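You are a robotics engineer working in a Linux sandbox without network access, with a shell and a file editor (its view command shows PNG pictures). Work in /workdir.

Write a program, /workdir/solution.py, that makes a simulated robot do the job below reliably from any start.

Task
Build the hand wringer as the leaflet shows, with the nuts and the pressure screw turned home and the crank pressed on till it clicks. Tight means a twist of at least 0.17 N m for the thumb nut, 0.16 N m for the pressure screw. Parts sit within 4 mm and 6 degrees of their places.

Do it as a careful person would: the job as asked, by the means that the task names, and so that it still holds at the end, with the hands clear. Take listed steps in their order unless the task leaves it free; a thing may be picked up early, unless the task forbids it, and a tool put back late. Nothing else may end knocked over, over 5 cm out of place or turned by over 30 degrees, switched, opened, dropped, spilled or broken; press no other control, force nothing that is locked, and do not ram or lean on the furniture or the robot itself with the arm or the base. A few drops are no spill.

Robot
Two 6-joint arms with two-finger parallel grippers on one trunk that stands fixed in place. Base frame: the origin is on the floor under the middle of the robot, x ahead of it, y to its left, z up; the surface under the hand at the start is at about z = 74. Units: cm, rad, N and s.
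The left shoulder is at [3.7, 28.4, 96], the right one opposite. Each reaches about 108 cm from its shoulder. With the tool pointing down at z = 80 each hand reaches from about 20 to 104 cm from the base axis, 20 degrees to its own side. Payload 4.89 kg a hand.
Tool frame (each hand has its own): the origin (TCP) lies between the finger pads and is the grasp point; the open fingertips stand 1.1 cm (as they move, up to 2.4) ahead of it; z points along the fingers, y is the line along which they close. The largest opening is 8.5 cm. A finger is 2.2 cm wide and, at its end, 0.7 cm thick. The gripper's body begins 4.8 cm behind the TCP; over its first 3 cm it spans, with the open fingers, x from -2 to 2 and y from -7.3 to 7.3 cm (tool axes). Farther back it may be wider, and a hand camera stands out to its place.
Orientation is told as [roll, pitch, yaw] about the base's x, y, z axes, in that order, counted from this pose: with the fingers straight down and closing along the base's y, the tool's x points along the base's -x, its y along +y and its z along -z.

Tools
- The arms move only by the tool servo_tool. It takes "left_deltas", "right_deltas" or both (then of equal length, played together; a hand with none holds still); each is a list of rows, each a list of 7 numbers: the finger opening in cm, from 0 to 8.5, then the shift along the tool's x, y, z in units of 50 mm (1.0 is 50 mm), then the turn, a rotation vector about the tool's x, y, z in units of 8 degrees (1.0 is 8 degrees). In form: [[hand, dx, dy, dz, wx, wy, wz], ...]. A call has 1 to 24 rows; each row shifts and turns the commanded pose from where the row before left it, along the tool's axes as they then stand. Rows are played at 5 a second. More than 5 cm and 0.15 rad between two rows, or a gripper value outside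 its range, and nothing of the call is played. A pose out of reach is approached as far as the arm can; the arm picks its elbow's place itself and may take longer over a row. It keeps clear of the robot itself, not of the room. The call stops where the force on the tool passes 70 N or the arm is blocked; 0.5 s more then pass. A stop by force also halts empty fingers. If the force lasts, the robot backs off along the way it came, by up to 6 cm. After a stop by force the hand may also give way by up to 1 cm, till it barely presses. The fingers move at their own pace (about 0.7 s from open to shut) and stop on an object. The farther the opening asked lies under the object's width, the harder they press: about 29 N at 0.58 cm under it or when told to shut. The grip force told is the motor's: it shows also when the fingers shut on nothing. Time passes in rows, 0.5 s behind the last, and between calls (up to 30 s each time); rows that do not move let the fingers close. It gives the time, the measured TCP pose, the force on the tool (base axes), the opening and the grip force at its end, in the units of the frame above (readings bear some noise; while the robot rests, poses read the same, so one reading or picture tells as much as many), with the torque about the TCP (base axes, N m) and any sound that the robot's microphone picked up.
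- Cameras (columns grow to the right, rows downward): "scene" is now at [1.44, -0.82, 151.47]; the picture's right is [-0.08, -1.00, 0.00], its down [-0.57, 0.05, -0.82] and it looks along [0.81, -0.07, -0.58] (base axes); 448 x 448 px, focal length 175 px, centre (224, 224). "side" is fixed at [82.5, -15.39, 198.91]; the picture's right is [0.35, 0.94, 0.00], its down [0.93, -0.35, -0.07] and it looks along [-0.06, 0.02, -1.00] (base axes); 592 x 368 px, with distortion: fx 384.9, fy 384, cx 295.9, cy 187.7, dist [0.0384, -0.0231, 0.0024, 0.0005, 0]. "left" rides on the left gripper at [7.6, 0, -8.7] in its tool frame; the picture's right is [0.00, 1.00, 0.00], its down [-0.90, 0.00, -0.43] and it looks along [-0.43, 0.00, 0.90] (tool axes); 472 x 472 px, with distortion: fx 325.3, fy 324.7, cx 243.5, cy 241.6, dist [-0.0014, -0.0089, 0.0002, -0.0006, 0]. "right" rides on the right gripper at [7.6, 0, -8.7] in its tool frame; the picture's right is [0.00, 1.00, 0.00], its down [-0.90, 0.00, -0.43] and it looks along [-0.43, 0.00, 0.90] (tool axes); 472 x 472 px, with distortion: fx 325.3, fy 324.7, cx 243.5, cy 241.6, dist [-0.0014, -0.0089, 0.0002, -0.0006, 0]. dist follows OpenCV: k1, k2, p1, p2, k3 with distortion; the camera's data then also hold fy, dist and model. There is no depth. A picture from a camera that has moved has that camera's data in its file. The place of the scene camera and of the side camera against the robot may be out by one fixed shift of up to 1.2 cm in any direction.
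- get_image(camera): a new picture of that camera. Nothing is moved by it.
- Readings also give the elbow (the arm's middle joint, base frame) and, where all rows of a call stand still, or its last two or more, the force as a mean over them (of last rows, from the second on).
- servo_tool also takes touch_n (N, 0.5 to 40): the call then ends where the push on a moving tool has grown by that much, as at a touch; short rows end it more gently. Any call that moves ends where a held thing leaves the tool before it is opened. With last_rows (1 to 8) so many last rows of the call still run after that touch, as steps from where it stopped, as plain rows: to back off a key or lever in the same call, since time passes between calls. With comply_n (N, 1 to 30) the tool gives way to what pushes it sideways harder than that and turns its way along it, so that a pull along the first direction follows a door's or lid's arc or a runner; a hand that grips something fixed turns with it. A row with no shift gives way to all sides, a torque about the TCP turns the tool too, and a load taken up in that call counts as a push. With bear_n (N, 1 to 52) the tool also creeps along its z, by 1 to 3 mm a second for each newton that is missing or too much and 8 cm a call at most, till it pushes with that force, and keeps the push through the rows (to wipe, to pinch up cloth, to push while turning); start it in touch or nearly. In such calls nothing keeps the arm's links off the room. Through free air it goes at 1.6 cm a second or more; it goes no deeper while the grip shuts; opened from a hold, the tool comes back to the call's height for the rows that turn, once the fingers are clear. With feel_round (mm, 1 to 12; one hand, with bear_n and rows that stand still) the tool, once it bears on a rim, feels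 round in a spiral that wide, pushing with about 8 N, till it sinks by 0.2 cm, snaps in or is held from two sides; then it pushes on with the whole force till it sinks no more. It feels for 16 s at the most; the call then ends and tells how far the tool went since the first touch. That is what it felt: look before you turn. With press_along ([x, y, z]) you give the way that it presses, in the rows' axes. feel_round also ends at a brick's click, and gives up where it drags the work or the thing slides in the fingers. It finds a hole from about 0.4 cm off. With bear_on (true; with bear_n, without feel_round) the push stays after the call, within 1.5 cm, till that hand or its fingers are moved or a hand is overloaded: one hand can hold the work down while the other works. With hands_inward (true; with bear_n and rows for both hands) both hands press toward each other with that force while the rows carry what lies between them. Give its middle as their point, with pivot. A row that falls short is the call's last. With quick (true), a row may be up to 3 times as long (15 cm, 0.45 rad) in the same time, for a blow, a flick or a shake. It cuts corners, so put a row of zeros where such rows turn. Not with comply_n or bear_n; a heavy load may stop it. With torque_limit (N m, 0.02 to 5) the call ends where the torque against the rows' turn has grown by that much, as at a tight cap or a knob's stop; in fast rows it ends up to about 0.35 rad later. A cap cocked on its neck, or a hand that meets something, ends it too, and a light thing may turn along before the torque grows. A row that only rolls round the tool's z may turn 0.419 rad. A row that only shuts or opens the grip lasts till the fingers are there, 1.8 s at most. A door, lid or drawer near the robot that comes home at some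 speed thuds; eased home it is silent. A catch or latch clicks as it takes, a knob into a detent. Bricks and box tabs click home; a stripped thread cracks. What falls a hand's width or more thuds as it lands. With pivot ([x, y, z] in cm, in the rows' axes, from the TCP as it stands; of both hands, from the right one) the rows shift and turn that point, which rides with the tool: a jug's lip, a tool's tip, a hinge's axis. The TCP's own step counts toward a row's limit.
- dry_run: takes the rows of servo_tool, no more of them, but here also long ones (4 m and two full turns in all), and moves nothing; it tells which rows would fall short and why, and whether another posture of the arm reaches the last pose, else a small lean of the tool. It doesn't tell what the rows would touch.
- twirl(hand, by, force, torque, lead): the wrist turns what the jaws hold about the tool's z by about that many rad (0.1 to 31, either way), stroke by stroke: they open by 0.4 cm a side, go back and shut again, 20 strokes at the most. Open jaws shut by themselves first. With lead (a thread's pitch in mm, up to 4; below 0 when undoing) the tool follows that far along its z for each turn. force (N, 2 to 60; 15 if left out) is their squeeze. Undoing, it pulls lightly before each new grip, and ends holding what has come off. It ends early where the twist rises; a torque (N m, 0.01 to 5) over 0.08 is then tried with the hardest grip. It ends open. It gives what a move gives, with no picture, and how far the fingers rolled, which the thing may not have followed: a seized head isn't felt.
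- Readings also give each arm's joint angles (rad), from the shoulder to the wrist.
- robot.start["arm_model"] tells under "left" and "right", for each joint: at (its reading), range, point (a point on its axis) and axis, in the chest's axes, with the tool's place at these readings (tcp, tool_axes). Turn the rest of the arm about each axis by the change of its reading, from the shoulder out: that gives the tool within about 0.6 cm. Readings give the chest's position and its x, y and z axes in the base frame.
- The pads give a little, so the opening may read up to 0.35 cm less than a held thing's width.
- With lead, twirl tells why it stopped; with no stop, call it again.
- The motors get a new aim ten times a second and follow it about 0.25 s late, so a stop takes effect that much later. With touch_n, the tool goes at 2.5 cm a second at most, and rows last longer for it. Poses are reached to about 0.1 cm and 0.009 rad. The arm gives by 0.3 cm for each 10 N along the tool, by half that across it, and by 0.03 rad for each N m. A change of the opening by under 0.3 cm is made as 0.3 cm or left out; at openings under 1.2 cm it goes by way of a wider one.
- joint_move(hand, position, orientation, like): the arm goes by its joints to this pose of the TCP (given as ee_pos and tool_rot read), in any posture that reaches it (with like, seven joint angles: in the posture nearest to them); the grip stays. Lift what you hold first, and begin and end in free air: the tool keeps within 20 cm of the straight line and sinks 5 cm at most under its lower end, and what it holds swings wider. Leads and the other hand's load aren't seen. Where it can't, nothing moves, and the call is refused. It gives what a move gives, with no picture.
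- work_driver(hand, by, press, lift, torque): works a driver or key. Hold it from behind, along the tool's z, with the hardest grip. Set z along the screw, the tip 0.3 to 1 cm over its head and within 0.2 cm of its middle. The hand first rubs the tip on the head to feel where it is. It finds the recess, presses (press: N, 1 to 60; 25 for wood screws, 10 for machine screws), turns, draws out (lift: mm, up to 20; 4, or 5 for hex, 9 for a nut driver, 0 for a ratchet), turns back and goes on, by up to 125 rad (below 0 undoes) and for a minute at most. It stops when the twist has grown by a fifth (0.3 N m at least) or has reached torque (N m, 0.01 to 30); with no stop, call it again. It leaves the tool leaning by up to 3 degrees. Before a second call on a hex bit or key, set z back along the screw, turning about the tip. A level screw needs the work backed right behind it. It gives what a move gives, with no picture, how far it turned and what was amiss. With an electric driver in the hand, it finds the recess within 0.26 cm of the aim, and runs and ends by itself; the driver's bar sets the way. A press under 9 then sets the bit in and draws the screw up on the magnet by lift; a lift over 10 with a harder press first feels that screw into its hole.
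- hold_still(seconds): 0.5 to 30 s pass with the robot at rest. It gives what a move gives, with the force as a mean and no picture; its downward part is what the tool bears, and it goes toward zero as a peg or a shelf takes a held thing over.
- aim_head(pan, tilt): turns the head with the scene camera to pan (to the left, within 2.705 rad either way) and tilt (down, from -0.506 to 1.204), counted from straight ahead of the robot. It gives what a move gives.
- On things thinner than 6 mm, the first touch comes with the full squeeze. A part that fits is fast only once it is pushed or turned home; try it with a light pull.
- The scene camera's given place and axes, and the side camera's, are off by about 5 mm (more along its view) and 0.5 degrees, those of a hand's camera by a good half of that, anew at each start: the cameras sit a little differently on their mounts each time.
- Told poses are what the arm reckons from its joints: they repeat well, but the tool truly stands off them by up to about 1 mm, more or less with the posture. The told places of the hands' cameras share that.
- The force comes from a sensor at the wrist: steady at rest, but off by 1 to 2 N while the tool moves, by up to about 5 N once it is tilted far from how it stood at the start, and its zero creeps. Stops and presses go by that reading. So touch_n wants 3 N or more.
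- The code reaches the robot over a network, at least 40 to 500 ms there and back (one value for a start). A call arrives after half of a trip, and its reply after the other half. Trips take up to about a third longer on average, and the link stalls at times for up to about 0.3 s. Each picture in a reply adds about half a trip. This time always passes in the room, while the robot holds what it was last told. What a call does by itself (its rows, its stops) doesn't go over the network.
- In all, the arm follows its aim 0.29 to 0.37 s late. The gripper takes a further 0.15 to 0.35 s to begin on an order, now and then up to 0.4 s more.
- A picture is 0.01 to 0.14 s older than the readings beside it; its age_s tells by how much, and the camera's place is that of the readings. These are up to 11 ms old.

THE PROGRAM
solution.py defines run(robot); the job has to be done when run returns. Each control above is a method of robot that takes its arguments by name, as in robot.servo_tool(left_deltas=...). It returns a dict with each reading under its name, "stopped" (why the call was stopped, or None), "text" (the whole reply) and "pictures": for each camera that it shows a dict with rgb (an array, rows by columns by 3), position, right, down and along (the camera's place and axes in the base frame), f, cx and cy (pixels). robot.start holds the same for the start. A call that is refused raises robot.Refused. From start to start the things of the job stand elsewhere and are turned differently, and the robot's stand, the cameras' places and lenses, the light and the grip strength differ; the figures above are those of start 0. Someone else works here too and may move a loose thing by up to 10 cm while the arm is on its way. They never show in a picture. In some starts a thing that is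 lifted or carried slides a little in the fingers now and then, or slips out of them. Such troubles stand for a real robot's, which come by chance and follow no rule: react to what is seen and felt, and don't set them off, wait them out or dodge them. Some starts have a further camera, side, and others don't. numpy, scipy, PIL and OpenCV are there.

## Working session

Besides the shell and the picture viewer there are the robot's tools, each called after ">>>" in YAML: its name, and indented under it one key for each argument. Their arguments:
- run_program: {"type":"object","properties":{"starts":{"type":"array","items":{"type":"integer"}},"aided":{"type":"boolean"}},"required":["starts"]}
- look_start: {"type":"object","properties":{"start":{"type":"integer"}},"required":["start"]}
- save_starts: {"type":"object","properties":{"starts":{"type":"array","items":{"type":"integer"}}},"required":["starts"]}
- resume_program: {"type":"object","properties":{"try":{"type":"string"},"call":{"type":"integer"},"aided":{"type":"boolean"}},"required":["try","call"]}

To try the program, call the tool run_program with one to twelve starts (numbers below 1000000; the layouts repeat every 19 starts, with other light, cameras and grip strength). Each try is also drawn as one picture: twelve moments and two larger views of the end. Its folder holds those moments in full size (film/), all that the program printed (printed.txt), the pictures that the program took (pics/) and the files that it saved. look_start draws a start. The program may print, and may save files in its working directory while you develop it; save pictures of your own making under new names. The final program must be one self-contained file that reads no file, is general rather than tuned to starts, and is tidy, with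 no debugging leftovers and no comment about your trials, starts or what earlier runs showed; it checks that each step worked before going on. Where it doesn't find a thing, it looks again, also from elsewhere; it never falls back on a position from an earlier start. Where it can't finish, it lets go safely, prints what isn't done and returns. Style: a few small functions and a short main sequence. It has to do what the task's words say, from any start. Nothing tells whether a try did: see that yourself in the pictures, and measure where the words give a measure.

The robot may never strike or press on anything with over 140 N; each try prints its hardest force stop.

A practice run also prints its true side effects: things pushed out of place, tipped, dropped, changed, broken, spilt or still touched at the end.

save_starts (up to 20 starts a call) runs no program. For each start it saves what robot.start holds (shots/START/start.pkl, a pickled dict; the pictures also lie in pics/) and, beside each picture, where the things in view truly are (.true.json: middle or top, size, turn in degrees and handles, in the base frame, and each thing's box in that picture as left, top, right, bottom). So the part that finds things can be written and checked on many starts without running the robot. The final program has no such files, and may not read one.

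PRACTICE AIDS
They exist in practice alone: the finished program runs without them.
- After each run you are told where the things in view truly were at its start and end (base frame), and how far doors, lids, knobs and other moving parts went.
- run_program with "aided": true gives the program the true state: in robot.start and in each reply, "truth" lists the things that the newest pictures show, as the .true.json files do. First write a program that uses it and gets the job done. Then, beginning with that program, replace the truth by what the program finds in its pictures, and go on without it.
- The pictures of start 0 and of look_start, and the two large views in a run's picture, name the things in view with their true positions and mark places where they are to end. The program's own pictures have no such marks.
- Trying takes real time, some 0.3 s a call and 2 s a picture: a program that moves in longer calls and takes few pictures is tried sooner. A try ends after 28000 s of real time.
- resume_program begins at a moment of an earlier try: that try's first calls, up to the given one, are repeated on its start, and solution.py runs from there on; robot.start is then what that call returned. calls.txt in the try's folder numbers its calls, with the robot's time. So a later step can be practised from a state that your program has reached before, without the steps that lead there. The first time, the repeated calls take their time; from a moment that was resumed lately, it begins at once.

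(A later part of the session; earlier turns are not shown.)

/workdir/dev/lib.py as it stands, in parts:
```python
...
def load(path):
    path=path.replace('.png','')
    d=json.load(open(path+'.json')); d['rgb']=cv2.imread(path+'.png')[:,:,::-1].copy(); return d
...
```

View /workdir/start0/pics/000_side.png

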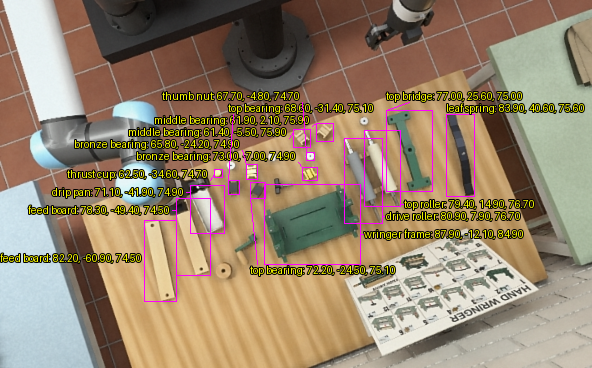

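```bash
cd /workdir; ls runs/016_start1 runs/020_start1 runs/021_start1 | head -60; cat dev/exp/common.py
```

```text
runs/016_start1:
calls.txt
film
film.png
log.txt
over
pics
printed.txt
solution.py
state_10.pk
state_11.pk
state_4.pk
state_5.pk
state_6.pk
state_7.pk
state_8.pk
state_9.pk
views

runs/020_start1:
calls.txt
film
film.png
log.txt
over
pics
printed.txt
solution.py
state_13.pk
views

runs/021_start1:
calls.txt
film
film.png
log.txt
over
pics
printed.txt
solution.py
state_14.pk
state_15.pk
views
exec(open('/workdir/dev/lib.py').read())
import traceback
def cradle_at(T): return (Shape([box((-7,7),(-6.3,6.3),(0,0.8))]+mirrored([box((5,6.4),(-6.3,6.3),(0,2.6))],0),step=0.5),T)
def start1(bench):
    L=[(FRAME,68.55,2.4,0,-88.3),(PAN,48.76,-28.84,0,5.9),(BRONZE,43.43,-18.86,0,-105.4),(BRONZE,46.48,15.31,0,-82.8),(TOP,43.28,-11.91,0,-108.6),(TOP,42.19,4.14,0,-88.8),
       (MIDDLE,50.35,-10.49,0,-164.6),(MIDDLE,49.49,9.36,0,-81.2),(BOARD,56.86,-36.69,0,-.6),(BOARD,64,-49,0,4),(CUP,83.38,-35.7,0,0),(PUCK,72.21,-27.96,0,0),(NUT,55.43,2.59,0,0),(NUT,39.71,14.53,0,0),
       (DRIVE_ROLLER,57.8,22,2.67,0),(TOP_ROLLER,57.8,29.06,2.67,0),(BRIDGE,57.18,38.79,0,.7),(SPRING,59.66,54.55,0,139.3)]
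    bench.things=[Thing(k,at(x,y,74+z,d)) for k,x,y,z,d in L]
    bench.frame=bench.things[0]
    bench.fixtures=[cradle_at(at(57.8,25.5,74,0))]
def save(bench,tag):
    d=dict(things=[(t.kind.name,t.pose,t.seat) for t in bench.things],mounts=[h.mount for h in bench.hands],told=[h.told_mount for h in bench.hands],table=bench.table,fixtures=bench.fixtures and [T for s,T in bench.fixtures],
           hands=[(h.aim,h.opening,bench.things.index(h.held) if h.held else None,h.hold) for h in bench.hands])
    pickle.dump(d,open('state_%s.pk'%tag,'wb'));note('=== saved',tag,'time',max(h.reply['time_s'] for h in bench.hands));print('saved',tag,max(h.reply['time_s'] for h in bench.hands))
def restore(robot,path):
    d=pickle.load(open(path,'rb'));K={k.name:k for k in globals().values() if isinstance(k,Kind)}
    robot.start.setdefault('pictures',{})
    for h in ('left','right'):
        if h not in robot.start['pictures']: robot.start['pictures'][h]=robot.get_image(camera=h)['pictures'][h]
    b=Bench(robot)
    for n,T,s in d['things']:
        b.things.append(Thing(K[n],T));b.things[-1].seat=s
    b.frame=b.things[0];b.table=d['table'];b.fixtures=[cradle_at(T) for T in d['fixtures']]
    for h,m,t,(aim,o,k,hold) in zip(b.hands,d['mounts'],d['told'],d['hands']):
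        h.mount,h.told_mount,h.aim,h.opening,h.hold=m,t,aim,o,hold;h.held=None if k is None else b.things[k]
    return b
def park(hand): hand.travel(pose((42,58*hand.side,110),hand.side*0.3*Z)@DOWN)
def loose(bench,kind): return [t for t in bench.things if t.kind is kind and t.seat is None]
def truth(bench,name):
    note('TRUTH',[ (o['centre'],o['yaw'],o['tilt']) for o in bench.robot.get_image(camera='side')['truth'] if o['name']==name])
def put(bench,kind,seat,drop,entry,k=0):
    t=loose(bench,kind)[k];note('=====',kind.name)
    rel=raised(seat,drop)
    goals=[bench.frame.pose@rel@spin(Z,2*PI*k/kind.turns) for k in range(kind.turns)]
    t0=time.time();grip,goal=plan_carry(bench,t,goals,entry);hand=grip.hand
    note('plan',hand.name,grip.lean,fmt(grip.tool),round(time.time()-t0,2))
    rel=inv(bench.frame.pose)@goal
    for h in bench.hands:
        if h is not hand and h.aim[1,3]*h.side<50: park(h)
    pick(bench,t,grip)
    sight_held(hand,hand.look())
    T=hover(bench,hand,rel,entry+2)
    approach(hand,raised(T,entry))
    s=hand.move(raised(T,0.6),0.4,touch_n=5) or (drop==0 and hand.move(raised(T,-0.3),0.12,touch_n=4))
    note('stop',s,'at',(hand.pose[:3,3]-T[:3,3]).round(2))
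    return t,hand,T,raised(rel,-drop)
def finish(bench,t,hand,seat,rise):
    let_go(hand,rise);t.seat=seat
    hand.move(raised(hand.aim,3),opening=8.5)
    sight(bench,t,hand.look(),[.1,.1,.3,.02,.02,.02])
def press(hand,goal,way=-Z,limit=35,near=0.3):
    idle=hand.reading('wrist_force')@way
    def short(): return (goal[:3,3]-hand.pose[:3,3])@way
    for k in range(14):
        before=short()
        s=hand.move(shift(*way*(max(before,0)+0.25 if k==0 else np.clip(before,0,0.2)+0.2))@hand.aim,0.4,touch_n=limit)
        force=idle-hand.reading('wrist_force')@way
        note('   press short',round(short(),2),'force',round(force,1))
        if s or force>limit or (short()<near and before-short()<0.07): break
    hand.move(hand.pose)
    return short()
def put(bench,kind,seat,drop,entry,k=0,limit=30):
    t=loose(bench,kind)[k];note('=====',kind.name)
    goals=[bench.frame.pose@raised(seat,drop)@spin(Z,2*PI*k/kind.turns) for k in range(kind.turns)]
    grip,goal=plan_carry(bench,t,goals,entry);hand=grip.hand
    note('plan',hand.name,grip.lean,fmt(grip.tool))
    rel=inv(bench.frame.pose)@goal
    for h in bench.hands:
        if h is not hand and h.aim[1,3]*h.side<50: park(h)
    pick(bench,t,grip)
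    T=hover(bench,hand,rel,entry+1.5)
    hand.move(raised(T,entry),1.5)
    s=hand.move(raised(T,0.6),0.3,touch_n=4) or hand.move(raised(T,-0.3),0.12,touch_n=4)
    note('stop',bool(s),'at',(hand.pose[:3,3]-T[:3,3]).round(2))
    return t,hand,T,raised(rel,-drop)
def push_home(bench,t,seat,drop):
    opts=[]
    for hand,flip,lean in itertools.product(bench.hands,(0,PI),(-.8,.8)):
        g=Grip(hand,t.kind.grips[0],flip,lean);T=bench.frame.pose@seat@g.tool
        P=[raised(T,h) for h in np.linspace(0,drop+8,8)]
        c=strain(hand,P[0])+strain(hand,P[-1])+(hand.aim[1,3]*hand.side>50)
        if c<np.inf and can_pass(hand,P,g.wide,bench.obstacles(t),0.1): opts.append((c,g))
    g=min(opts,key=lambda o:o[0])[1];hand=g.hand;note('regrip',hand.name,g.lean)
    for h in bench.hands:
        if h is not hand and h.aim[1,3]*h.side<50: park(h)
    hand.travel(raised(bench.frame.pose@seat@g.tool,14),g.wide)
    v=hand.look();F=sight(bench,bench.frame,v,[0.12, 0.12, 0.08, 0.002, 0.002, 0.015]).pose
    sight(bench,t,v,[.05,.05,.5,.005,.005,.005])
    T=F@seat@g.tool
    hand.move(raised(T,drop),0.5,touch_n=6);hand.grip(g.width-1)
    press(hand,T);hand.grip(g.wide);t.seat=seat
    sight(bench,t,hand.look(),[.05,.05,.5,.005,.005,.005])
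    hand.move(raised(T,14),2,touch_n=8)
def poke(point,yaw,lean):
    "tool pose whose lowest shut fingertip edge is at the point"
    return pose(point,yaw*Z)@spin(Y,lean)@DOWN@shift(-1.1*np.sign(lean),0,-fingertip(0))
def push_home(bench,t,seat,drop):
    opts=[];top=t.shape.high[2]-0.19*(t.kind is not TOP)
    for hand,yaw,lean in itertools.product(bench.hands,(0,PI),(-.87,.87)):
        G=poke((0,0,top),yaw,lean);G=shift(x=-.3*np.sign(G[0,2]))@G
        T=bench.frame.pose@seat@G
        P=[raised(T,h) for h in np.linspace(0,drop+3,8)]
        c=strain(hand,P[0])+strain(hand,P[-1])+(hand.aim[1,3]*hand.side>50)
        ok=c<np.inf and can_pass(hand,P,0,bench.obstacles(t),0.0)
        note('  opt',hand.name,yaw,lean,round(c,2),ok,[round(hand.room(p,0,[],bench.obstacles(t)),2) for p in P])
        if ok: opts.append((c,hand,G))
    _,hand,G=min(opts,key=lambda o:o[0])
    for h in bench.hands:
        if h is not hand and h.aim[1,3]*h.side<50: park(h)
    hand.travel(raised(bench.frame.pose@seat@G,drop+3),0)
    v=hand.look();F=sight(bench,bench.frame,v,[0.12, 0.12, 0.08, 0.002, 0.002, 0.015]).pose
    sight(bench,t,v,[.05,.05,.5,.005,.005,.005])
    T=F@seat@G
    hand.move(raised(T,drop+1),1)
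    press(hand,T,limit=40);t.seat=seat
    hand.move(raised(hand.aim,2),1)
    sight(bench,t,hand.look(),[.05,.05,.5,.005,.005,.005])
    hand.move(raised(T,drop+3),2,touch_n=8)

def poke(point,yaw,lean):
    return pose(point,yaw*Z)@spin(Y,lean)@DOWN@shift(1.1*np.sign(lean),0,-fingertip(0))
def press(hand,goal,way=-Z,limit=50,near=0.3,home=True):
    idle=hand.reading('wrist_force')
    def short(): return (goal[:3,3]-hand.pose[:3,3])@way
    for k in range(40):
        before=short();step=np.clip(before,0.3,1.0)
        s=hand.play([shift(*way*step*q)@hand.aim for q in (.5,1)])
        f=hand.reading('wrist_force')-idle;force=-f@way
        note('   press short',round(short(),2),'force',f.round(1))
        if s or force>limit or (short()<near and (not home or (before-short()<0.1 and force>8))): break
    hand.move(hand.pose)
    return short()
def push_home(bench,t,seat,drop,vertical=False):
    opts=[];top=t.shape.high[2]-0.19*(t.kind is not TOP)
    for hand,yaw,lean in itertools.product(bench.hands,(PI/2,-PI/2) if vertical else (0,PI),(0,) if vertical else (-1.0,1.0)):
        G=poke((0,0,top),yaw,lean);G=shift(x=.9*np.sign(lean)*np.cos(yaw))@G
        T=bench.frame.pose@seat@G
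        P=[raised(T,h) for h in np.linspace(0,drop+3,8)]
        c=strain(hand,P[0])+strain(hand,P[-1])+(hand.aim[1,3]*hand.side>50)
        ok=c<np.inf and can_pass(hand,P,0,bench.obstacles(t),0.0)
        note('  opt',hand.name,round(yaw),lean,round(c,2),ok,round(min(hand.room(p,0,[],bench.obstacles(t)) for p in P),2))
        if ok: opts.append((c,hand,G))
    _,hand,G=min(opts,key=lambda o:o[0])
    for h in bench.hands:
        if h is not hand and h.aim[1,3]*h.side<50: park(h)
    hand.travel(raised(bench.frame.pose@seat@G,drop+2),0)
    v=hand.look();F=sight(bench,bench.frame,v,[0.12, 0.12, 0.08, 0.002, 0.002, 0.015]).pose
    T=F@seat@G
    hand.move(raised(T,drop+.5),1)
    left=press(hand,T,home=not vertical);t.seat=raised(seat,left)
    hand.move(raised(T,drop+3),2,touch_n=8)
    truth(bench,t.kind.name)
def bearing(b,kind,seat):
    drop=18.58-seat[2,3]
    t,hand,T,seat=put(b,kind,seat,drop,2.2)
    let_go(hand,4);t.seat=raised(seat,drop)
    mid=min(drop,18.58+t.shape.high[2]-18.0)
    push_home(b,t,raised(seat,drop-mid),mid,True)
    push_home(b,t,seat,drop-mid)
def plain(b,kind,seat,entry):
    t,hand,T,seat=put(b,kind,seat,0,entry)
    assert press(hand,T,limit=12)<1
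    finish(b,t,hand,seat,entry);truth(b,kind.name)
def nut(b,seat):
    IN_HAND[4]=.01
    t,h,T,seat=put(b,NUT,raised(seat,.7),0,2.2)
    rolled=0
    for k in range(3):
        h.reply=r=b.robot.twirl(hand=h.name,by=31,lead=1,torque=.25);rolled+=r['fingers rolled']
        note('twirl',r['stopped'],rolled,r['time_s'],(h.pose[:3,3]-T[:3,3]).round(2),h.reading('tool_rot'),h.reading('torque'))
        if r['stopped']: break
    h.aim=h.pose;h.opening=float(h.reading('opening'));h.held=None;t.seat=raised(seat,-.7)
    h.move(raised(h.aim,4),1);h.grip(8.5);sight(b,t,h.look(),[.1,.1,.3,.005,.005,.005])
    IN_HAND[4]=.04
def put(bench,kind,seat,drop,entry,k=0):
    t=loose(bench,kind)[k];note('=====',kind.name)
    goals=[bench.frame.pose@raised(seat,drop)@S for S in kind.alike]
    grip,goal=plan_carry(bench,t,goals,entry*Z);hand=grip.hand
    note('plan',hand.name,grip.lean,fmt(t.pose@grip.tool),fmt(goal@grip.tool))
    rel=inv(bench.frame.pose)@goal
    for h in bench.hands:
        if h is not hand and h.aim[1,3]*h.side<50: park(h)
    pick(bench,t,grip)
    T=hover(bench,hand,rel,entry+1.5)
    hand.move(raised(T,entry),1.5)
    s=hand.move(raised(T,0.6),0.3,touch_n=4) or hand.move(raised(T,-0.3),0.12,touch_n=4)
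    note('stop',bool(s),'at',(hand.pose[:3,3]-T[:3,3]).round(2))
    return t,hand,T,raised(rel,-drop)
def screw_at(): 
    T=np.array([[0.794, -0.0, 0.607, 51.05], [0.607, -0.0, -0.794, -16.766], [0.0, 1.0, 0.0, 74.871], [0.0, 0.0, 0.0, 1.0]]);T[:3,:3]=Rotation.from_matrix(T[:3,:3]).as_matrix();return T
def screw_at(): return at(51.02,-16.72,74.87,38)@spin(X,PI/2)@shift(z=-.27)
def board(b,s):
    for th in .24,.28,.32:
        seat=shift(0,s*(6.2+2.1-.15),8.3)@spin(X,-s*th)@shift(y=-s*2.1)
        if plan_carry(b,loose(b,BOARD)[0],[b.frame.pose@seat@S for S in BOARD.alike],1.8*Z): break
    note('tilt',th)
    t,h,T,seat=put(b,BOARD,seat,0,1.8)
    assert h.pose[2,3]-T[2,3]<.35
    t.seat=shift(0,s*6.2,8.25);h.held=None;h.grip(5.0);h.move(h.aim@shift(z=-4),1);h.grip(6);sight(b,t,h.look(),[.1,.1,.3,.05,.02,.02]);truth(b,'feed board')
def board(b,s):
    t=loose(b,BOARD)[0];note('===== board')
    for th in .24,.28,.32:
        seat=shift(0,s*(6.2+2.1-.15),8.3)@spin(X,-s*th)@shift(y=-s*2.1)
        p=plan_carry(b,t,[b.frame.pose@seat@S for S in BOARD.alike],1.8*Z)
        if p: break
    grip,goal=p;h=grip.hand;rel=inv(b.frame.pose)@goal;note('plan',th,h.name,grip.lean,fmt(goal@grip.tool))
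    pick(b,t,grip)
    off=shift(0,s*2,0)
    T=hover(b,h,off@rel,3);T=shift(*-b.frame.pose[:3,1]*s*2)@T
    h.move(raised(T,1.8),1)
    s2=h.move(raised(T,-0.3),0.15,touch_n=4);note('stop',bool(s2),'at',(h.pose[:3,3]-T[:3,3]).round(2));truth(b,'feed board')
    assert h.pose[2,3]-T[2,3]<.35
    t.seat=shift(0,s*6.2,8.25);h.held=None;h.grip(5.0);h.move(h.aim@shift(z=-4),1);h.grip(6);sight(b,t,h.look(),[.1,.1,.3,.05,.02,.02]);truth(b,'feed board')
```

```bash
cd /workdir; for r in 016 018 020 021; do echo "=== $r"; cat runs/${r}_start1/solution.py 2>/dev/null || cat runs/${r}_start1/*.py; done
```

```text
=== 016
exec(open('/workdir/dev/exp/common.py').read())
def run(robot):
    b=restore(robot,'/workdir/runs/009_start1/state_3.pk')
    try:
        for n,(f,*a) in enumerate([(bearing,MIDDLE,shift(11.2,0,8.7)),(bearing,MIDDLE,shift(-11.2,0,8.7)),(plain,TOP_ROLLER,shift(z=12.5),10.5),
            (bearing,TOP,shift(11.2,0,12.5)),(bearing,TOP,shift(-11.2,0,12.5)),(plain,SPRING,shift(z=14.2),8),(plain,CUP,shift(z=16.8),1.5),(plain,BRIDGE,shift(z=19.2),3.3)]):
            f(b,*a);save(b,str(n+4))
    except Exception:
        traceback.print_exc(file=sys.stdout)
=== 018
exec(open('/workdir/dev/exp/common.py').read())
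def run(robot):
    b=restore(robot,'/workdir/runs/016_start1/state_11.pk')
    b.things+=[Thing(NUT,at(40.9,29.1,74,0)),Thing(NUT,at(52.0,-2.8,74,0))]
    try:
        for x,y in (1,1),(-1,-1),(-1,1),(1,-1):
            nut(b,shift(11.2*x,2.45*y,20.4))
        h=b.hands[1];park(b.hands[0])
        h.travel(pose((57,-18,100))@DOWN,8.5);h.look()
        save(b,'12')
    except Exception:
        traceback.print_exc(file=sys.stdout)
=== 020
exec(open('/workdir/dev/exp/common.py').read())
def screw(b):
    IN_HAND[:]=[0.06, 0.04, 0.06, 0.01, 0.015, 0.05]
    t,h,T,seat=put(b,SCREW,shift(z=20.2),0,2.0)
    for dx in .3,-.3:
        if h.pose[2,3]-T[2,3]<.7: break
        d=unit(T[:3,0]*(1,1,0))*dx
        h.move(raised(h.aim,1));h.move(shift(*d)@raised(T,1.8));s=h.move(shift(*d)@raised(T,-.2),.15,touch_n=4);note('again',dx,bool(s),(h.pose[:3,3]-T[:3,3]).round(2))
    v=h.look();sight_held(h,v)
    assert h.pose[2,3]-T[2,3]<.7
    t.pose=h.pose@h.hold;h.held=None;h.grip(2);h.move(h.aim@shift(z=-4),1);h.grip(6.6);t.seat=inv(b.frame.pose)@t.pose
    f=sight(b,t,h.look(),[.1,.1,.2,.05,.05,.1]);t.seat=inv(b.frame.pose)@f.pose
    assert f.score>.3
    yaw=yaw_of(f.pose)
    opts=[pose(apply(f.pose,(0,0,5.2)),(yaw+q)*Z)@DOWN@shift(z=0.6-fingertip(5)) for q in (PI/2,-PI/2)]
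    G=min(opts,key=lambda G:Posture(h.side,G).roll if Posture(h.side,G).sound else 9)
    h.travel(raised(G,3),6.6);f=sight(b,t,h.look(),[.1,.1,.2,.05,.05,.1]);h.move(G,.5,touch_n=5);print(h.grip(4))
    z0=h.pose[2,3]
    for k in range(18):
        for j in range(2):
            s=h.play([h.aim@spin(Z,PI/2*q/12)@shift(z=.1*q/12) for q in range(1,13)],torque_limit=.12)
            note('wind',k,j,round(h.pose[2,3]-z0,2),h.reading('tool_rot')[2],h.reading('wrist_force'),h.reading('torque'),h.reading('opening'),s)
            if s or abs(h.reading('torque')[2])>.1: break
        else:
            h.grip(6.4);h.play([h.aim@spin(Z,-PI*q/8) for q in range(1,9)])
            if k%3==2:
                t.seat=raised(t.seat,-.6);f=sight(b,t,h.look(),[.05,.05,.5,.005,.005,.1]);t.seat=inv(b.frame.pose)@f.pose
            h.grip(4);continue
        break
    for k in range(25):
        h.play([h.aim@spin(Z,.04)]*3);note('tight',h.reading('tool_rot')[2],h.reading('torque'),h.reading('opening'))
        if abs(h.reading('torque')[2])>.25: break
    h.grip(6.6);h.move(raised(h.aim,3),1);f=sight(b,t,h.look(),[.05,.05,.5,.005,.005,.3]);t.seat=inv(b.frame.pose)@f.pose
def crank(b):
    t=loose(b,CRANK)[0];note('=====crank')
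    for x in 15.3,15.8,16.3:
        p=plan_carry(b,t,[b.frame.pose@shift(x,0,8.8)@S for S in CRANK.alike],b.frame.pose[:3,0]*(18-x))
        if p: break
    grip,goal=p;h=grip.hand;rel=inv(b.frame.pose)@goal;note('plan',x,h.name,grip.lean,fmt(rel),fmt(goal@grip.tool))
    pick(b,t,grip);out=b.frame.pose[:3,0]
    h.travel(shift(*out*(18.3-x))@goal@inv(h.hold));v=h.look();sight_held(h,v)
    f=Fit([(v,FRAME.shape)],b.frame.pose,b.frame.pose,[0.12, 0.12, 0.08, 0.002, 0.002, 0.004],b.obstacles(b.frame)+[(t.shape,t.pose)]);note('frame',f.step.round(3),f.score,f.evidence)
    show('crankhover',v,[(t.shape,t.pose),(DRIVE_ROLLER.shape,f.pose@shift(z=8.8)),(FRAME.shape,f.pose)],crop=False,size=900)
    T=f.pose@rel@inv(h.hold)
    h.move(shift(*out*(17.8-x))@T,1);s=h.move(T,.15,touch_n=4);note('touch',bool(s),'origin x',x+(h.pose[:3,3]-T[:3,3])@out)
    for k in range(12):
        h.play([shift(*-out*.25)@h.aim]*3);note('push',round(x+(h.pose[:3,3]-T[:3,3])@out,2),h.reading('wrist_force'),h.reading('torque'),h.reading('opening'),h.reply.get('heard'))
        if h.reply.get('heard') or h.reading('wrist_force')@out>32: break
    h.move(h.pose);v=h.look();sight_held(h,v);truth(b,'wringer frame')
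def run(robot):
    b=restore(robot,'/workdir/runs/018_start1/state_12.pk')
    b.things+=[Thing(SCREW,screw_at()),Thing(CRANK,at(64.6,-16.02,75.09,18.2)@spin(X,-PI/2))]
    try:
        screw(b);save(b,'13');board(b,1);board(b,-1);save(b,'14');crank(b);save(b,'15')
    except Exception:
        traceback.print_exc(file=sys.stdout)
=== 021
exec(open('/workdir/dev/exp/common.py').read())
def screw(b):
    IN_HAND[:]=[0.06, 0.04, 0.06, 0.01, 0.015, 0.05]
    t,h,T,seat=put(b,SCREW,shift(z=20.2),0,2.0)
    for dx in .3,-.3:
        if h.pose[2,3]-T[2,3]<.7: break
        d=unit(T[:3,0]*(1,1,0))*dx
        h.move(raised(h.aim,1));h.move(shift(*d)@raised(T,1.8));s=h.move(shift(*d)@raised(T,-.2),.15,touch_n=4);note('again',dx,bool(s),(h.pose[:3,3]-T[:3,3]).round(2))
    v=h.look();sight_held(h,v)
    assert h.pose[2,3]-T[2,3]<.7
    t.pose=h.pose@h.hold;h.held=None;h.grip(2);h.move(h.aim@shift(z=-4),1);h.grip(6.6);t.seat=inv(b.frame.pose)@t.pose
    f=sight(b,t,h.look(),[.1,.1,.2,.05,.05,.1]);t.seat=inv(b.frame.pose)@f.pose
    assert f.score>.3
    yaw=yaw_of(f.pose)
    opts=[pose(apply(f.pose,(0,0,5.2)),(yaw+q)*Z)@DOWN@shift(z=0.6-fingertip(5)) for q in (PI/2,-PI/2)]
    G=min(opts,key=lambda G:Posture(h.side,G).roll if Posture(h.side,G).sound else 9)
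    h.travel(raised(G,3),6.6);f=sight(b,t,h.look(),[.1,.1,.2,.05,.05,.1]);h.move(G,.5,touch_n=5);print(h.grip(4))
    z0=h.pose[2,3]
    for k in range(18):
        for j in range(2):
            s=h.play([h.aim@spin(Z,PI/2*q/12)@shift(z=.1*q/12) for q in range(1,13)],torque_limit=.12)
            note('wind',k,j,round(h.pose[2,3]-z0,2),h.reading('tool_rot')[2],h.reading('wrist_force'),h.reading('torque'),h.reading('opening'),s)
            if s or abs(h.reading('torque')[2])>.1: break
        else:
            h.grip(6.4);h.play([h.aim@spin(Z,-PI*q/8) for q in range(1,9)])
            if k%3==2:
                t.seat=raised(t.seat,-.6);f=sight(b,t,h.look(),[.05,.05,.5,.005,.005,.1]);t.seat=inv(b.frame.pose)@f.pose
            h.grip(4);continue
        break
    for k in range(25):
        h.play([h.aim@spin(Z,.04)]*3);note('tight',h.reading('tool_rot')[2],h.reading('torque'),h.reading('opening'))
        if abs(h.reading('torque')[2])>.25: break
    h.grip(6.6);h.move(raised(h.aim,3),1);f=sight(b,t,h.look(),[.05,.05,.5,.005,.005,.3]);t.seat=inv(b.frame.pose)@f.pose
def crank(b):
    t=loose(b,CRANK)[0];note('=====crank')
    for x in 15.3,15.8,16.3:
        p=plan_carry(b,t,[b.frame.pose@shift(x,0,8.8)@S for S in CRANK.alike],b.frame.pose[:3,0]*(18-x))
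        if p: break
    grip,goal=p;h=grip.hand;rel=inv(b.frame.pose)@goal;note('plan',x,h.name,grip.lean,fmt(rel),fmt(goal@grip.tool))
    pick(b,t,grip);out=b.frame.pose[:3,0]
    h.travel(shift(*out*(18.3-x))@goal@inv(h.hold));v=h.look();sight_held(h,v)
    f=Fit([(v,FRAME.shape)],b.frame.pose,b.frame.pose,[0.12, 0.12, 0.08, 0.002, 0.002, 0.004],b.obstacles(b.frame)+[(t.shape,t.pose)]);note('frame',f.step.round(3),f.score,f.evidence)
    show('crankhover',v,[(t.shape,t.pose),(DRIVE_ROLLER.shape,f.pose@shift(z=8.8)),(FRAME.shape,f.pose)],crop=False,size=900)
    T=f.pose@rel@inv(h.hold)
    h.move(shift(*out*(17.8-x))@T,1);s=h.move(T,.15,touch_n=4);note('touch',bool(s),'origin x',x+(h.pose[:3,3]-T[:3,3])@out)
    for k in range(12):
        h.play([shift(*-out*.25)@h.aim]*3);note('push',round(x+(h.pose[:3,3]-T[:3,3])@out,2),h.reading('wrist_force'),h.reading('torque'),h.reading('opening'),h.reply.get('heard'))
        if h.reply.get('heard') or h.reading('wrist_force')@out>32: break
    h.move(h.pose);v=h.look();sight_held(h,v);truth(b,'wringer frame')
def run(robot):
    b=restore(robot,'/workdir/runs/018_start1/state_12.pk')
    b.things+=[Thing(SCREW,screw_at()),Thing(CRANK,at(64.6,-16.02,75.09,18.2)@spin(X,-PI/2))]
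    try:
        b.things[-2].seat=shift(z=18.43);board(b,1);board(b,-1);save(b,'14');crank(b);save(b,'15')
    except Exception:
        traceback.print_exc(file=sys.stdout)
```

View /workdir/runs/021_start1/film.png

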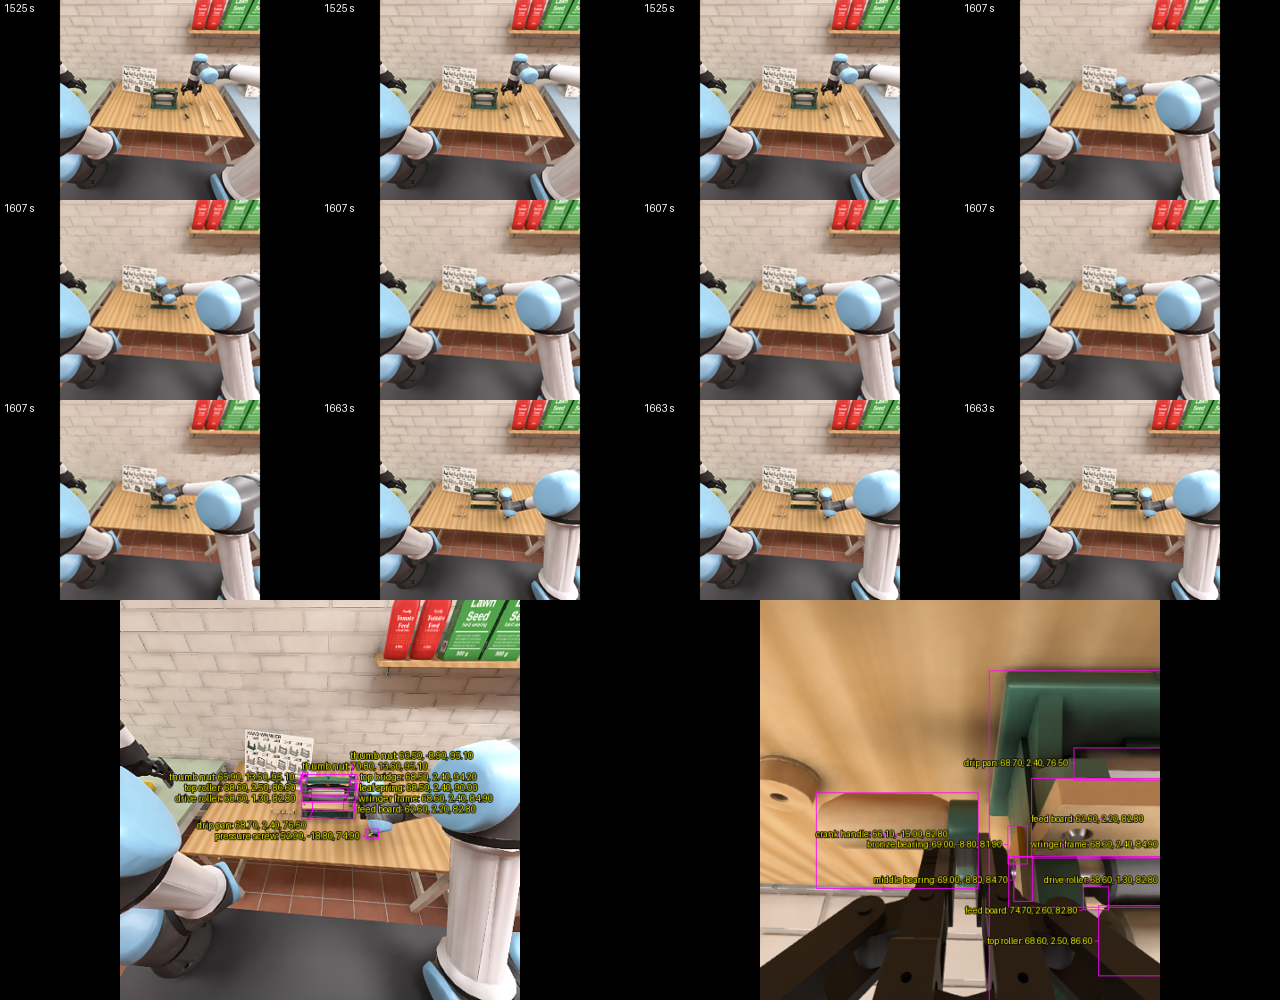

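```bash
cd /workdir; cat runs/021_start1/printed.txt | head; grep -n "crank" -A45 runs/021_start1/log.txt | grep -v "  view" | cut -c1-210 | tail -48; cat dev/tmp/c7.py
```

```text
saved 14 1611.5
saved 15 1661.9
52:=====crank
53-plan 15.3 right -0.6 [15.3  0.   8.8] [-90.   0.   0.] [ 64.77 -13.02  84.64] [-180.    34.4 -178.3]
54-  1618.6 r 24 rows  at [ 65.93 -20.03  91.15] err [ 0.01  0.01 -0.02] F [-0.6 -0.9  2.1] T [-0.07 -0.19 -0.01] open 8.52/8.50 grip 0  
55-  1620.1 r 3 rows  at [ 65.86 -20.04  84.65] err [-0.06 -0.    0.  ] F [-0.7 -0.5  1.9] T [-0.09 -0.19 -0.02] open 8.52/8.50 grip 0  
57:sight crank [ 0.128  0.076 -0.01  -0.    -0.    -0.001] 0.52 126 [ 64.73 -15.94  75.08] [-90.   -0.   18.1]
58-  1623.8 r 3 rows  at [ 65.99 -20.01  79.91] err [-0.05 -0.05 -0.01] F [-1.  -0.7  1.7] T [-0.06 -0.23 -0.03] open 2.45/2.40 grip 0  
59-  1625.9 r 6 rows {'touch_n': 6} at [ 66.02 -19.96  76.96] err [-0.02  0.    0.04] F [-1.  -0.6  1.7] T [-0.08 -0.23 -0.03] open 2.45/2.40 grip 0  
60-  1627.8 r 3 rows  at [ 66.02 -19.97  76.96] err [-0.02 -0.01  0.04] F [-0.8 -0.7  1.6] T [-0.09 -0.18 -0.01] open 1.00/0.00 grip 32  
61-  1629.5 r 4 rows  at [ 65.99 -19.96  80.89] err [-0.05  0.   -0.03] F [-0.8 -0.6 -0.1] T [-0.03 -0.16 -0.04] open 1.00/0.00 grip 32  
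62-  1635.9 r 24 rows  at [ 65.25 -17.47  88.72] err [-0.04 -0.05  0.04] F [ 0.2 -0.4 -1.8] T [ 0.1  -0.01  0.01] open 1.00/0.00 grip 32  
63-  1639.8 r 15 rows  at [ 64.82 -15.99  84.74] err [-0.05  0.    0.06] F [-0.2  1.  -2.2] T [-0.07 -0.09 -0.1 ] open 1.00/0.00 grip 32  
65:held crank [-0.083  0.005 -0.033 -0.003 -0.024  0.007] 0.48 117
66-frame [-0.013  0.063  0.009  0.001  0.001 -0.006] 0.4005767301668048 276.06874717470146
67-  1642.7 r 1 rows  at [ 64.83 -15.53  84.56] err [ 0.03 -0.06 -0.06] F [-0.2  0.8 -2.4] T [-0.05 -0.11 -0.08] open 1.00/0.00 grip 32  
68-  1644.9 r 17 rows {'touch_n': 4} at [ 64.77 -14.9   84.6 ] err [0. 0. 0.] F [-0.3  0.6 -2.5] T [-0.03 -0.12 -0.07] open 1.00/0.00 grip 32 stopped in row 7 (right hand): the force on the tool changed by as m
69-touch True origin x 17.233771877547667
70-  1646.4 r 3 rows  at [ 64.76 -14.74  84.6 ] err [-0.   -0.09  0.  ] F [-0.7 -1.9 -1.4] T [-0.07 -0.13 -0.18] open 1.00/0.00 grip 32  
71-push 17.07 [-0.7 -1.9 -1.4] [-0.07 -0.13 -0.18] 1.0 None
72-  1647.9 r 3 rows  at [ 64.74 -14.56  84.63] err [-0.02 -0.16  0.03] F [-1.  -4.2 -0.7] T [-0.05 -0.23 -0.23] open 1.00/0.00 grip 32  
73-push 16.89 [-1.  -4.2 -0.7] [-0.05 -0.23 -0.23] 1.0 None
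74-  1649.3 r 3 rows  at [ 64.77 -14.36  84.71] err [ 0.02 -0.21  0.11] F [-2.2 -7.7  0.2] T [-0.16 -0.17 -0.4 ] open 1.00/0.00 grip 32  
75-push 16.69 [-2.2 -7.7  0.2] [-0.16 -0.17 -0.4 ] 1.0 None
76-  1650.8 r 3 rows  at [ 64.69 -13.88  84.71] err [-0.05  0.02  0.11] F [-0.6 -0.4  1.1] T [-0.02 -0.29 -0.13] open 1.00/0.00 grip 32  
77-push 16.21 [-0.6 -0.4  1.1] [-0.02 -0.29 -0.13] 1.0 None
78-  1652.2 r 3 rows  at [ 64.76 -13.73  84.74] err [ 0.03 -0.08  0.14] F [-1.6 -1.8  0.8] T [-0.06 -0.29 -0.19] open 1.00/0.00 grip 31  
79-push 16.06 [-1.6 -1.8  0.8] [-0.06 -0.29 -0.19] 1.0 None
80-  1653.7 r 3 rows  at [ 64.75 -13.47  84.74] err [ 0.02 -0.07  0.14] F [-0.1 -1.8  1.3] T [-0.01 -0.27 -0.14] open 1.00/0.00 grip 32  
81-push 15.8 [-0.1 -1.8  1.3] [-0.01 -0.27 -0.14] 1.0 None
82-  1655.2 r 3 rows  at [ 64.74 -13.25  84.75] err [ 0.02 -0.1   0.15] F [-0.4 -5.3  1.7] T [-0.07 -0.35 -0.09] open 1.00/0.00 grip 31  
83-push 15.58 [-0.4 -5.3  1.7] [-0.07 -0.35 -0.09] 1.0 None
84-  1656.6 r 3 rows  at [ 64.72 -13.2   84.74] err [ 0.01 -0.3   0.14] F [ 0.1 -9.2  1.8] T [-0.07 -0.31 -0.26] open 1.00/0.00 grip 32  
85-push 15.53 [ 0.1 -9.2  1.8] [-0.07 -0.31 -0.26] 1.0 None
86-  1658.1 r 3 rows  at [ 64.69 -13.11  84.72] err [-0.01 -0.46  0.12] F [ -1.9 -13.8   3.3] T [-0.16 -0.36 -0.44] open 1.00/0.00 grip 32  
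87-push 15.44 [ -1.9 -13.8   3.3] [-0.16 -0.36 -0.44] 1.0 None
88-  1659.6 r 3 rows  at [ 64.69 -12.99  84.79] err [-0.01 -0.59  0.19] F [ -2.4 -17.5   4.7] T [-0.29 -0.39 -0.44] open 1.00/0.00 grip 32  {'heard': 'snap'}
89-push 15.32 [ -2.4 -17.5   4.7] [-0.29 -0.39 -0.44] 1.0 snap
90-  1660.7 r 1 rows  at [ 64.72 -13.07  84.77] err [ 0.03 -0.08 -0.02] F [ 0.8 -3.2 -0.8] T [-0.11 -0.28  0.05] open 1.00/0.00 grip 32  
92:held crank [-0.011 -0.02  -0.032 -0.011 -0.02  -0.003] 0.5 117
93-TRUTH [([68.6, 2.4, 84.9], -88.0, 0)]
94-=== saved 15 time 1661.9
exec(open('/workdir/dev/lib.py').read())
class R: start=pickle.load(open('shots/0/start.pkl','rb'))
for run in sys.argv[1:]:
    V=[load_view(p) for p in sorted(glob.glob('runs/%s/views/*.pk'%run))[6:30]]
    b=Bench(R);t0=time.time()
    for k in PARTS+[FRAME,LEAFLET,STAND]: k.debug=[]
    C=Chart(b,V,[np.array([(25,-100),(140,-100),(140,90),(25,90)])]);b.wood,b.rim,bulky=C.table_top()
    print(run,(np.exp(b.wood@[[1,1,1],[1,0,0],[0,0,1]])-12).round(),b.rim.round().tolist())
    C=Chart(b,V,bulky);C.find([(FRAME,np.eye(4)),(LEAFLET,np.eye(4))])
    C=Chart(b,V,[b.rim]);C.find([(k,raised(r,.77*('roller' in k.name))) for k in PARTS+[STAND] for r in k.rests[:1+(k is CRANK)]])
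    print('time',round(time.time()-t0))
    for k in [FRAME,LEAFLET,STAND]+PARTS:
        got=[t.pose for t in b.things if t.kind is k]
        good=[d for d in k.debug if any(d[4] is T for T in got)]
        bad=max([d for d in k.debug if all(np.linalg.norm(d[4][:2,3]-T[:2,3])>2.5+.5*k.shape.radius for T in got)],key=lambda d:d[0]*d[1],default=None)
        if b.missing(k) or min(d[0]*d[1] for d in good)<.43 or (bad and bad[0]*bad[1]>.6*min(d[0]*d[1] for d in good)): print('  %-15s'%k.name,'MISSING'*b.missing(k),' '.join('%.2f*%.2f %s n%d (%.0f,%.0f,%.0f)'%(d[0],d[1],d[2].round(2),d[3],*d[4][:2,3],np.degrees(yaw_of(d[4]))) for d in sorted(good,key=lambda d:d[0]*d[1])[:1]),'| next %.2f*%.2f (%.0f,%.0f)'%(bad[0],bad[1],*bad[4][:2,3]) if bad else '')
    pickle.dump(([(t.kind.name,t.pose) for t in b.things],b.rim,[(k.name,d[2]+tint(k.colour)) for k in [FRAME,LEAFLET,STAND]+PARTS for d in k.debug if any(d[4] is t.pose for t in b.things)]),open('dev/tmp/layout_%s.pk'%run,'wb'))
```

```bash
cd /workdir; cat solution.py; grep -n "wind\|tight" runs/020_start1/log.txt | cut -c1-170 | tail -14; grep -n "twirl" runs/018_start1/log.txt | cut -c1-220 | head -7; python3 - <<'E'
import pickle
d=pickle.load(open('shots/0/start.pkl','rb'));print([k for k in d])
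E
ls shots; cat runs/023_start0/calls.txt | head -12
```

```text
exec(open('/workdir/dev/exp/common.py').read())
def overhead(hand,x,y,z):
    "camera at x,y,z looking straight down, on the far side of the hand"
    base=Posture(hand.side,shift(x,y,z)@DOWN)
    heading=np.arctan2(y-base.base[1],x-base.base[0])
    opts=[hand.within_reach(pose((x,y,z),(heading+t)*Z)@spin(X,PI)@inv(hand.told_mount)) for t in np.arange(12)*PI/6]
    opts=[T for T in opts if Posture(hand.side,T).sound and Posture(hand.side,T).roll*hand.side>0]
    return min(opts,key=lambda T:np.linalg.norm((T@hand.told_mount)[:2,3]-(x,y))+abs(abs(Posture(hand.side,T).roll)-2.4))
def run(robot):
    b=Bench(robot)
    try:
        for h in b.hands:
            h.move(h.within_reach(raised(h.aim,112-h.aim[2,3])));park(h);print('cal',h.calibrate())
        robot.aim_head(pan=0,tilt=.75);p=robot.get_image(camera='scene');pickle.dump((p['pictures']['scene'],p.get('truth')),open('scene.pk','wb'))
        for h in b.hands:
            for k,y in enumerate((64,44,24,4)):
                for x in (50,70,90)[::1 if k%2==0 else -1]:
                    h.travel(overhead(h,x,y*h.side,118));h.look()
            park(h)
        print('time',h.reply['time_s'])
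    except Exception:
        traceback.print_exc(file=sys.stdout)
41:wind 1 1 -0.47 -2.485 [18.8 13.3  0.1] [ 0.22 -0.43  0.03] 5.2 None
46:wind 2 0 -0.66 -0.909 [ 5.6 14.3  0.5] [ 0.16 -0.09  0.08] 5.2 None
48:wind 2 1 -0.73 -2.491 [18.4 13.8  0.5] [ 0.15 -0.55  0.03] 5.2 None
55:wind 3 0 -0.87 -0.909 [ 4.4 13.2 -0.1] [ 0.31 -0.15  0.06] 5.2 None
57:wind 3 1 -0.93 -2.489 [18.6 14.1  0.3] [ 0.28 -0.44  0.04] 5.2 None
62:wind 4 0 -1.11 -0.913 [ 4.9 14.   0.7] [ 0.06 -0.1   0.07] 5.2 None
64:wind 4 1 -1.2 -2.489 [19.1 14.1  0.2] [ 0.14 -0.52  0.04] 5.2 None
69:wind 5 0 -1.38 -0.911 [ 4.3 14.2  0.1] [ 0.58 -0.15  0.08] 5.2 None
71:wind 5 1 -1.46 -2.487 [19.1 13.7  0.2] [ 0.16 -0.55  0.04] 5.2 None
78:wind 6 0 -1.6 -0.913 [ 2.9 12.8  0.9] [0.45 0.   0.08] 5.2 None
80:wind 6 1 -1.69 -2.487 [19.7 14.7  0.4] [ 0.19 -0.46  0.05] 5.2 None
85:wind 7 0 -1.85 -0.913 [ 4.9 13.6  0.2] [ 0.61 -0.07  0.08] 5.2 None
87:wind 7 1 -1.93 -2.154 [ 4.2  0.6 -0.3] [ 0.06  0.1  -0.22] 5.2 stopped in row 11 (right hand): the torque grew by the amount asked; the commanded pose is now the measu
89:tight -2.175 [0.09 0.08 0.26] 5.2
19:twirl None 18.151 823.6 [-0.    0.03 -0.49] [ 0.009 -0.012 -2.428] [0.07 0.01 0.01]
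20:twirl None 33.859 886.8 [ 0.09  0.07 -0.68] [-0.005 -0.014 -2.426] [0.05 0.   0.01]
21:twirl the twist at the wrist rose to the torque asked for 37.856 922.2 [ 0.08  0.08 -0.67] [0.    0.014 0.742] [ 0.07 -0.02  0.  ]
44:twirl None 18.151 1022.1 [-0.01 -0.05 -0.32] [-2.000e-03 -1.400e-02 -2.949e+00] [-0.04 -0.1  -0.01]
45:twirl None 33.859 1086.0 [ 0.02 -0.06 -0.56] [-0.014 -0.01  -2.953] [-0.04 -0.09  0.  ]
46:twirl the twist at the wrist rose to the torque asked for 37.856 1121.6 [ 0.04 -0.04 -0.63] [0.005 0.007 0.256] [-0.04 -0.1  -0.01]
68:twirl None 18.675 1219.3 [-0.07 -0.01 -0.39] [ 0.004  0.005 -2.929] [ 0.01 -0.15 -0.01]
['stopped', 'text', 'time_s', 'left_ee_pos', 'left_tool_rot', 'left_wrist_force', 'left_torque', 'left_opening', 'left_grasp_force', 'left_joint angles', 'left_elbow', 'right_ee_pos', 'right_tool_rot', 'right_wrist_force', 'right_torque', 'right_opening', 'right_grasp_force', 'right_joint angles', 'right_elbow', 'chest position', 'chest axes', 'head pan, tilt', 'pictures', 'arm_model']
0
1
10
11
12
13
14
15
16
17
18
2
3
4
5
6
7
8
9
1 1.1 s servo_tool
2 4.5 s servo_tool
3 6.7 s servo_tool
4 7.7 s hold_still
5 7.8 s get_image
6 9.6 s servo_tool
7 10.7 s hold_still
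8 10.8 s get_image
9 12.6 s servo_tool
10 13.6 s hold_still
11 13.7 s get_image
12 15.2 s servo_tool
```

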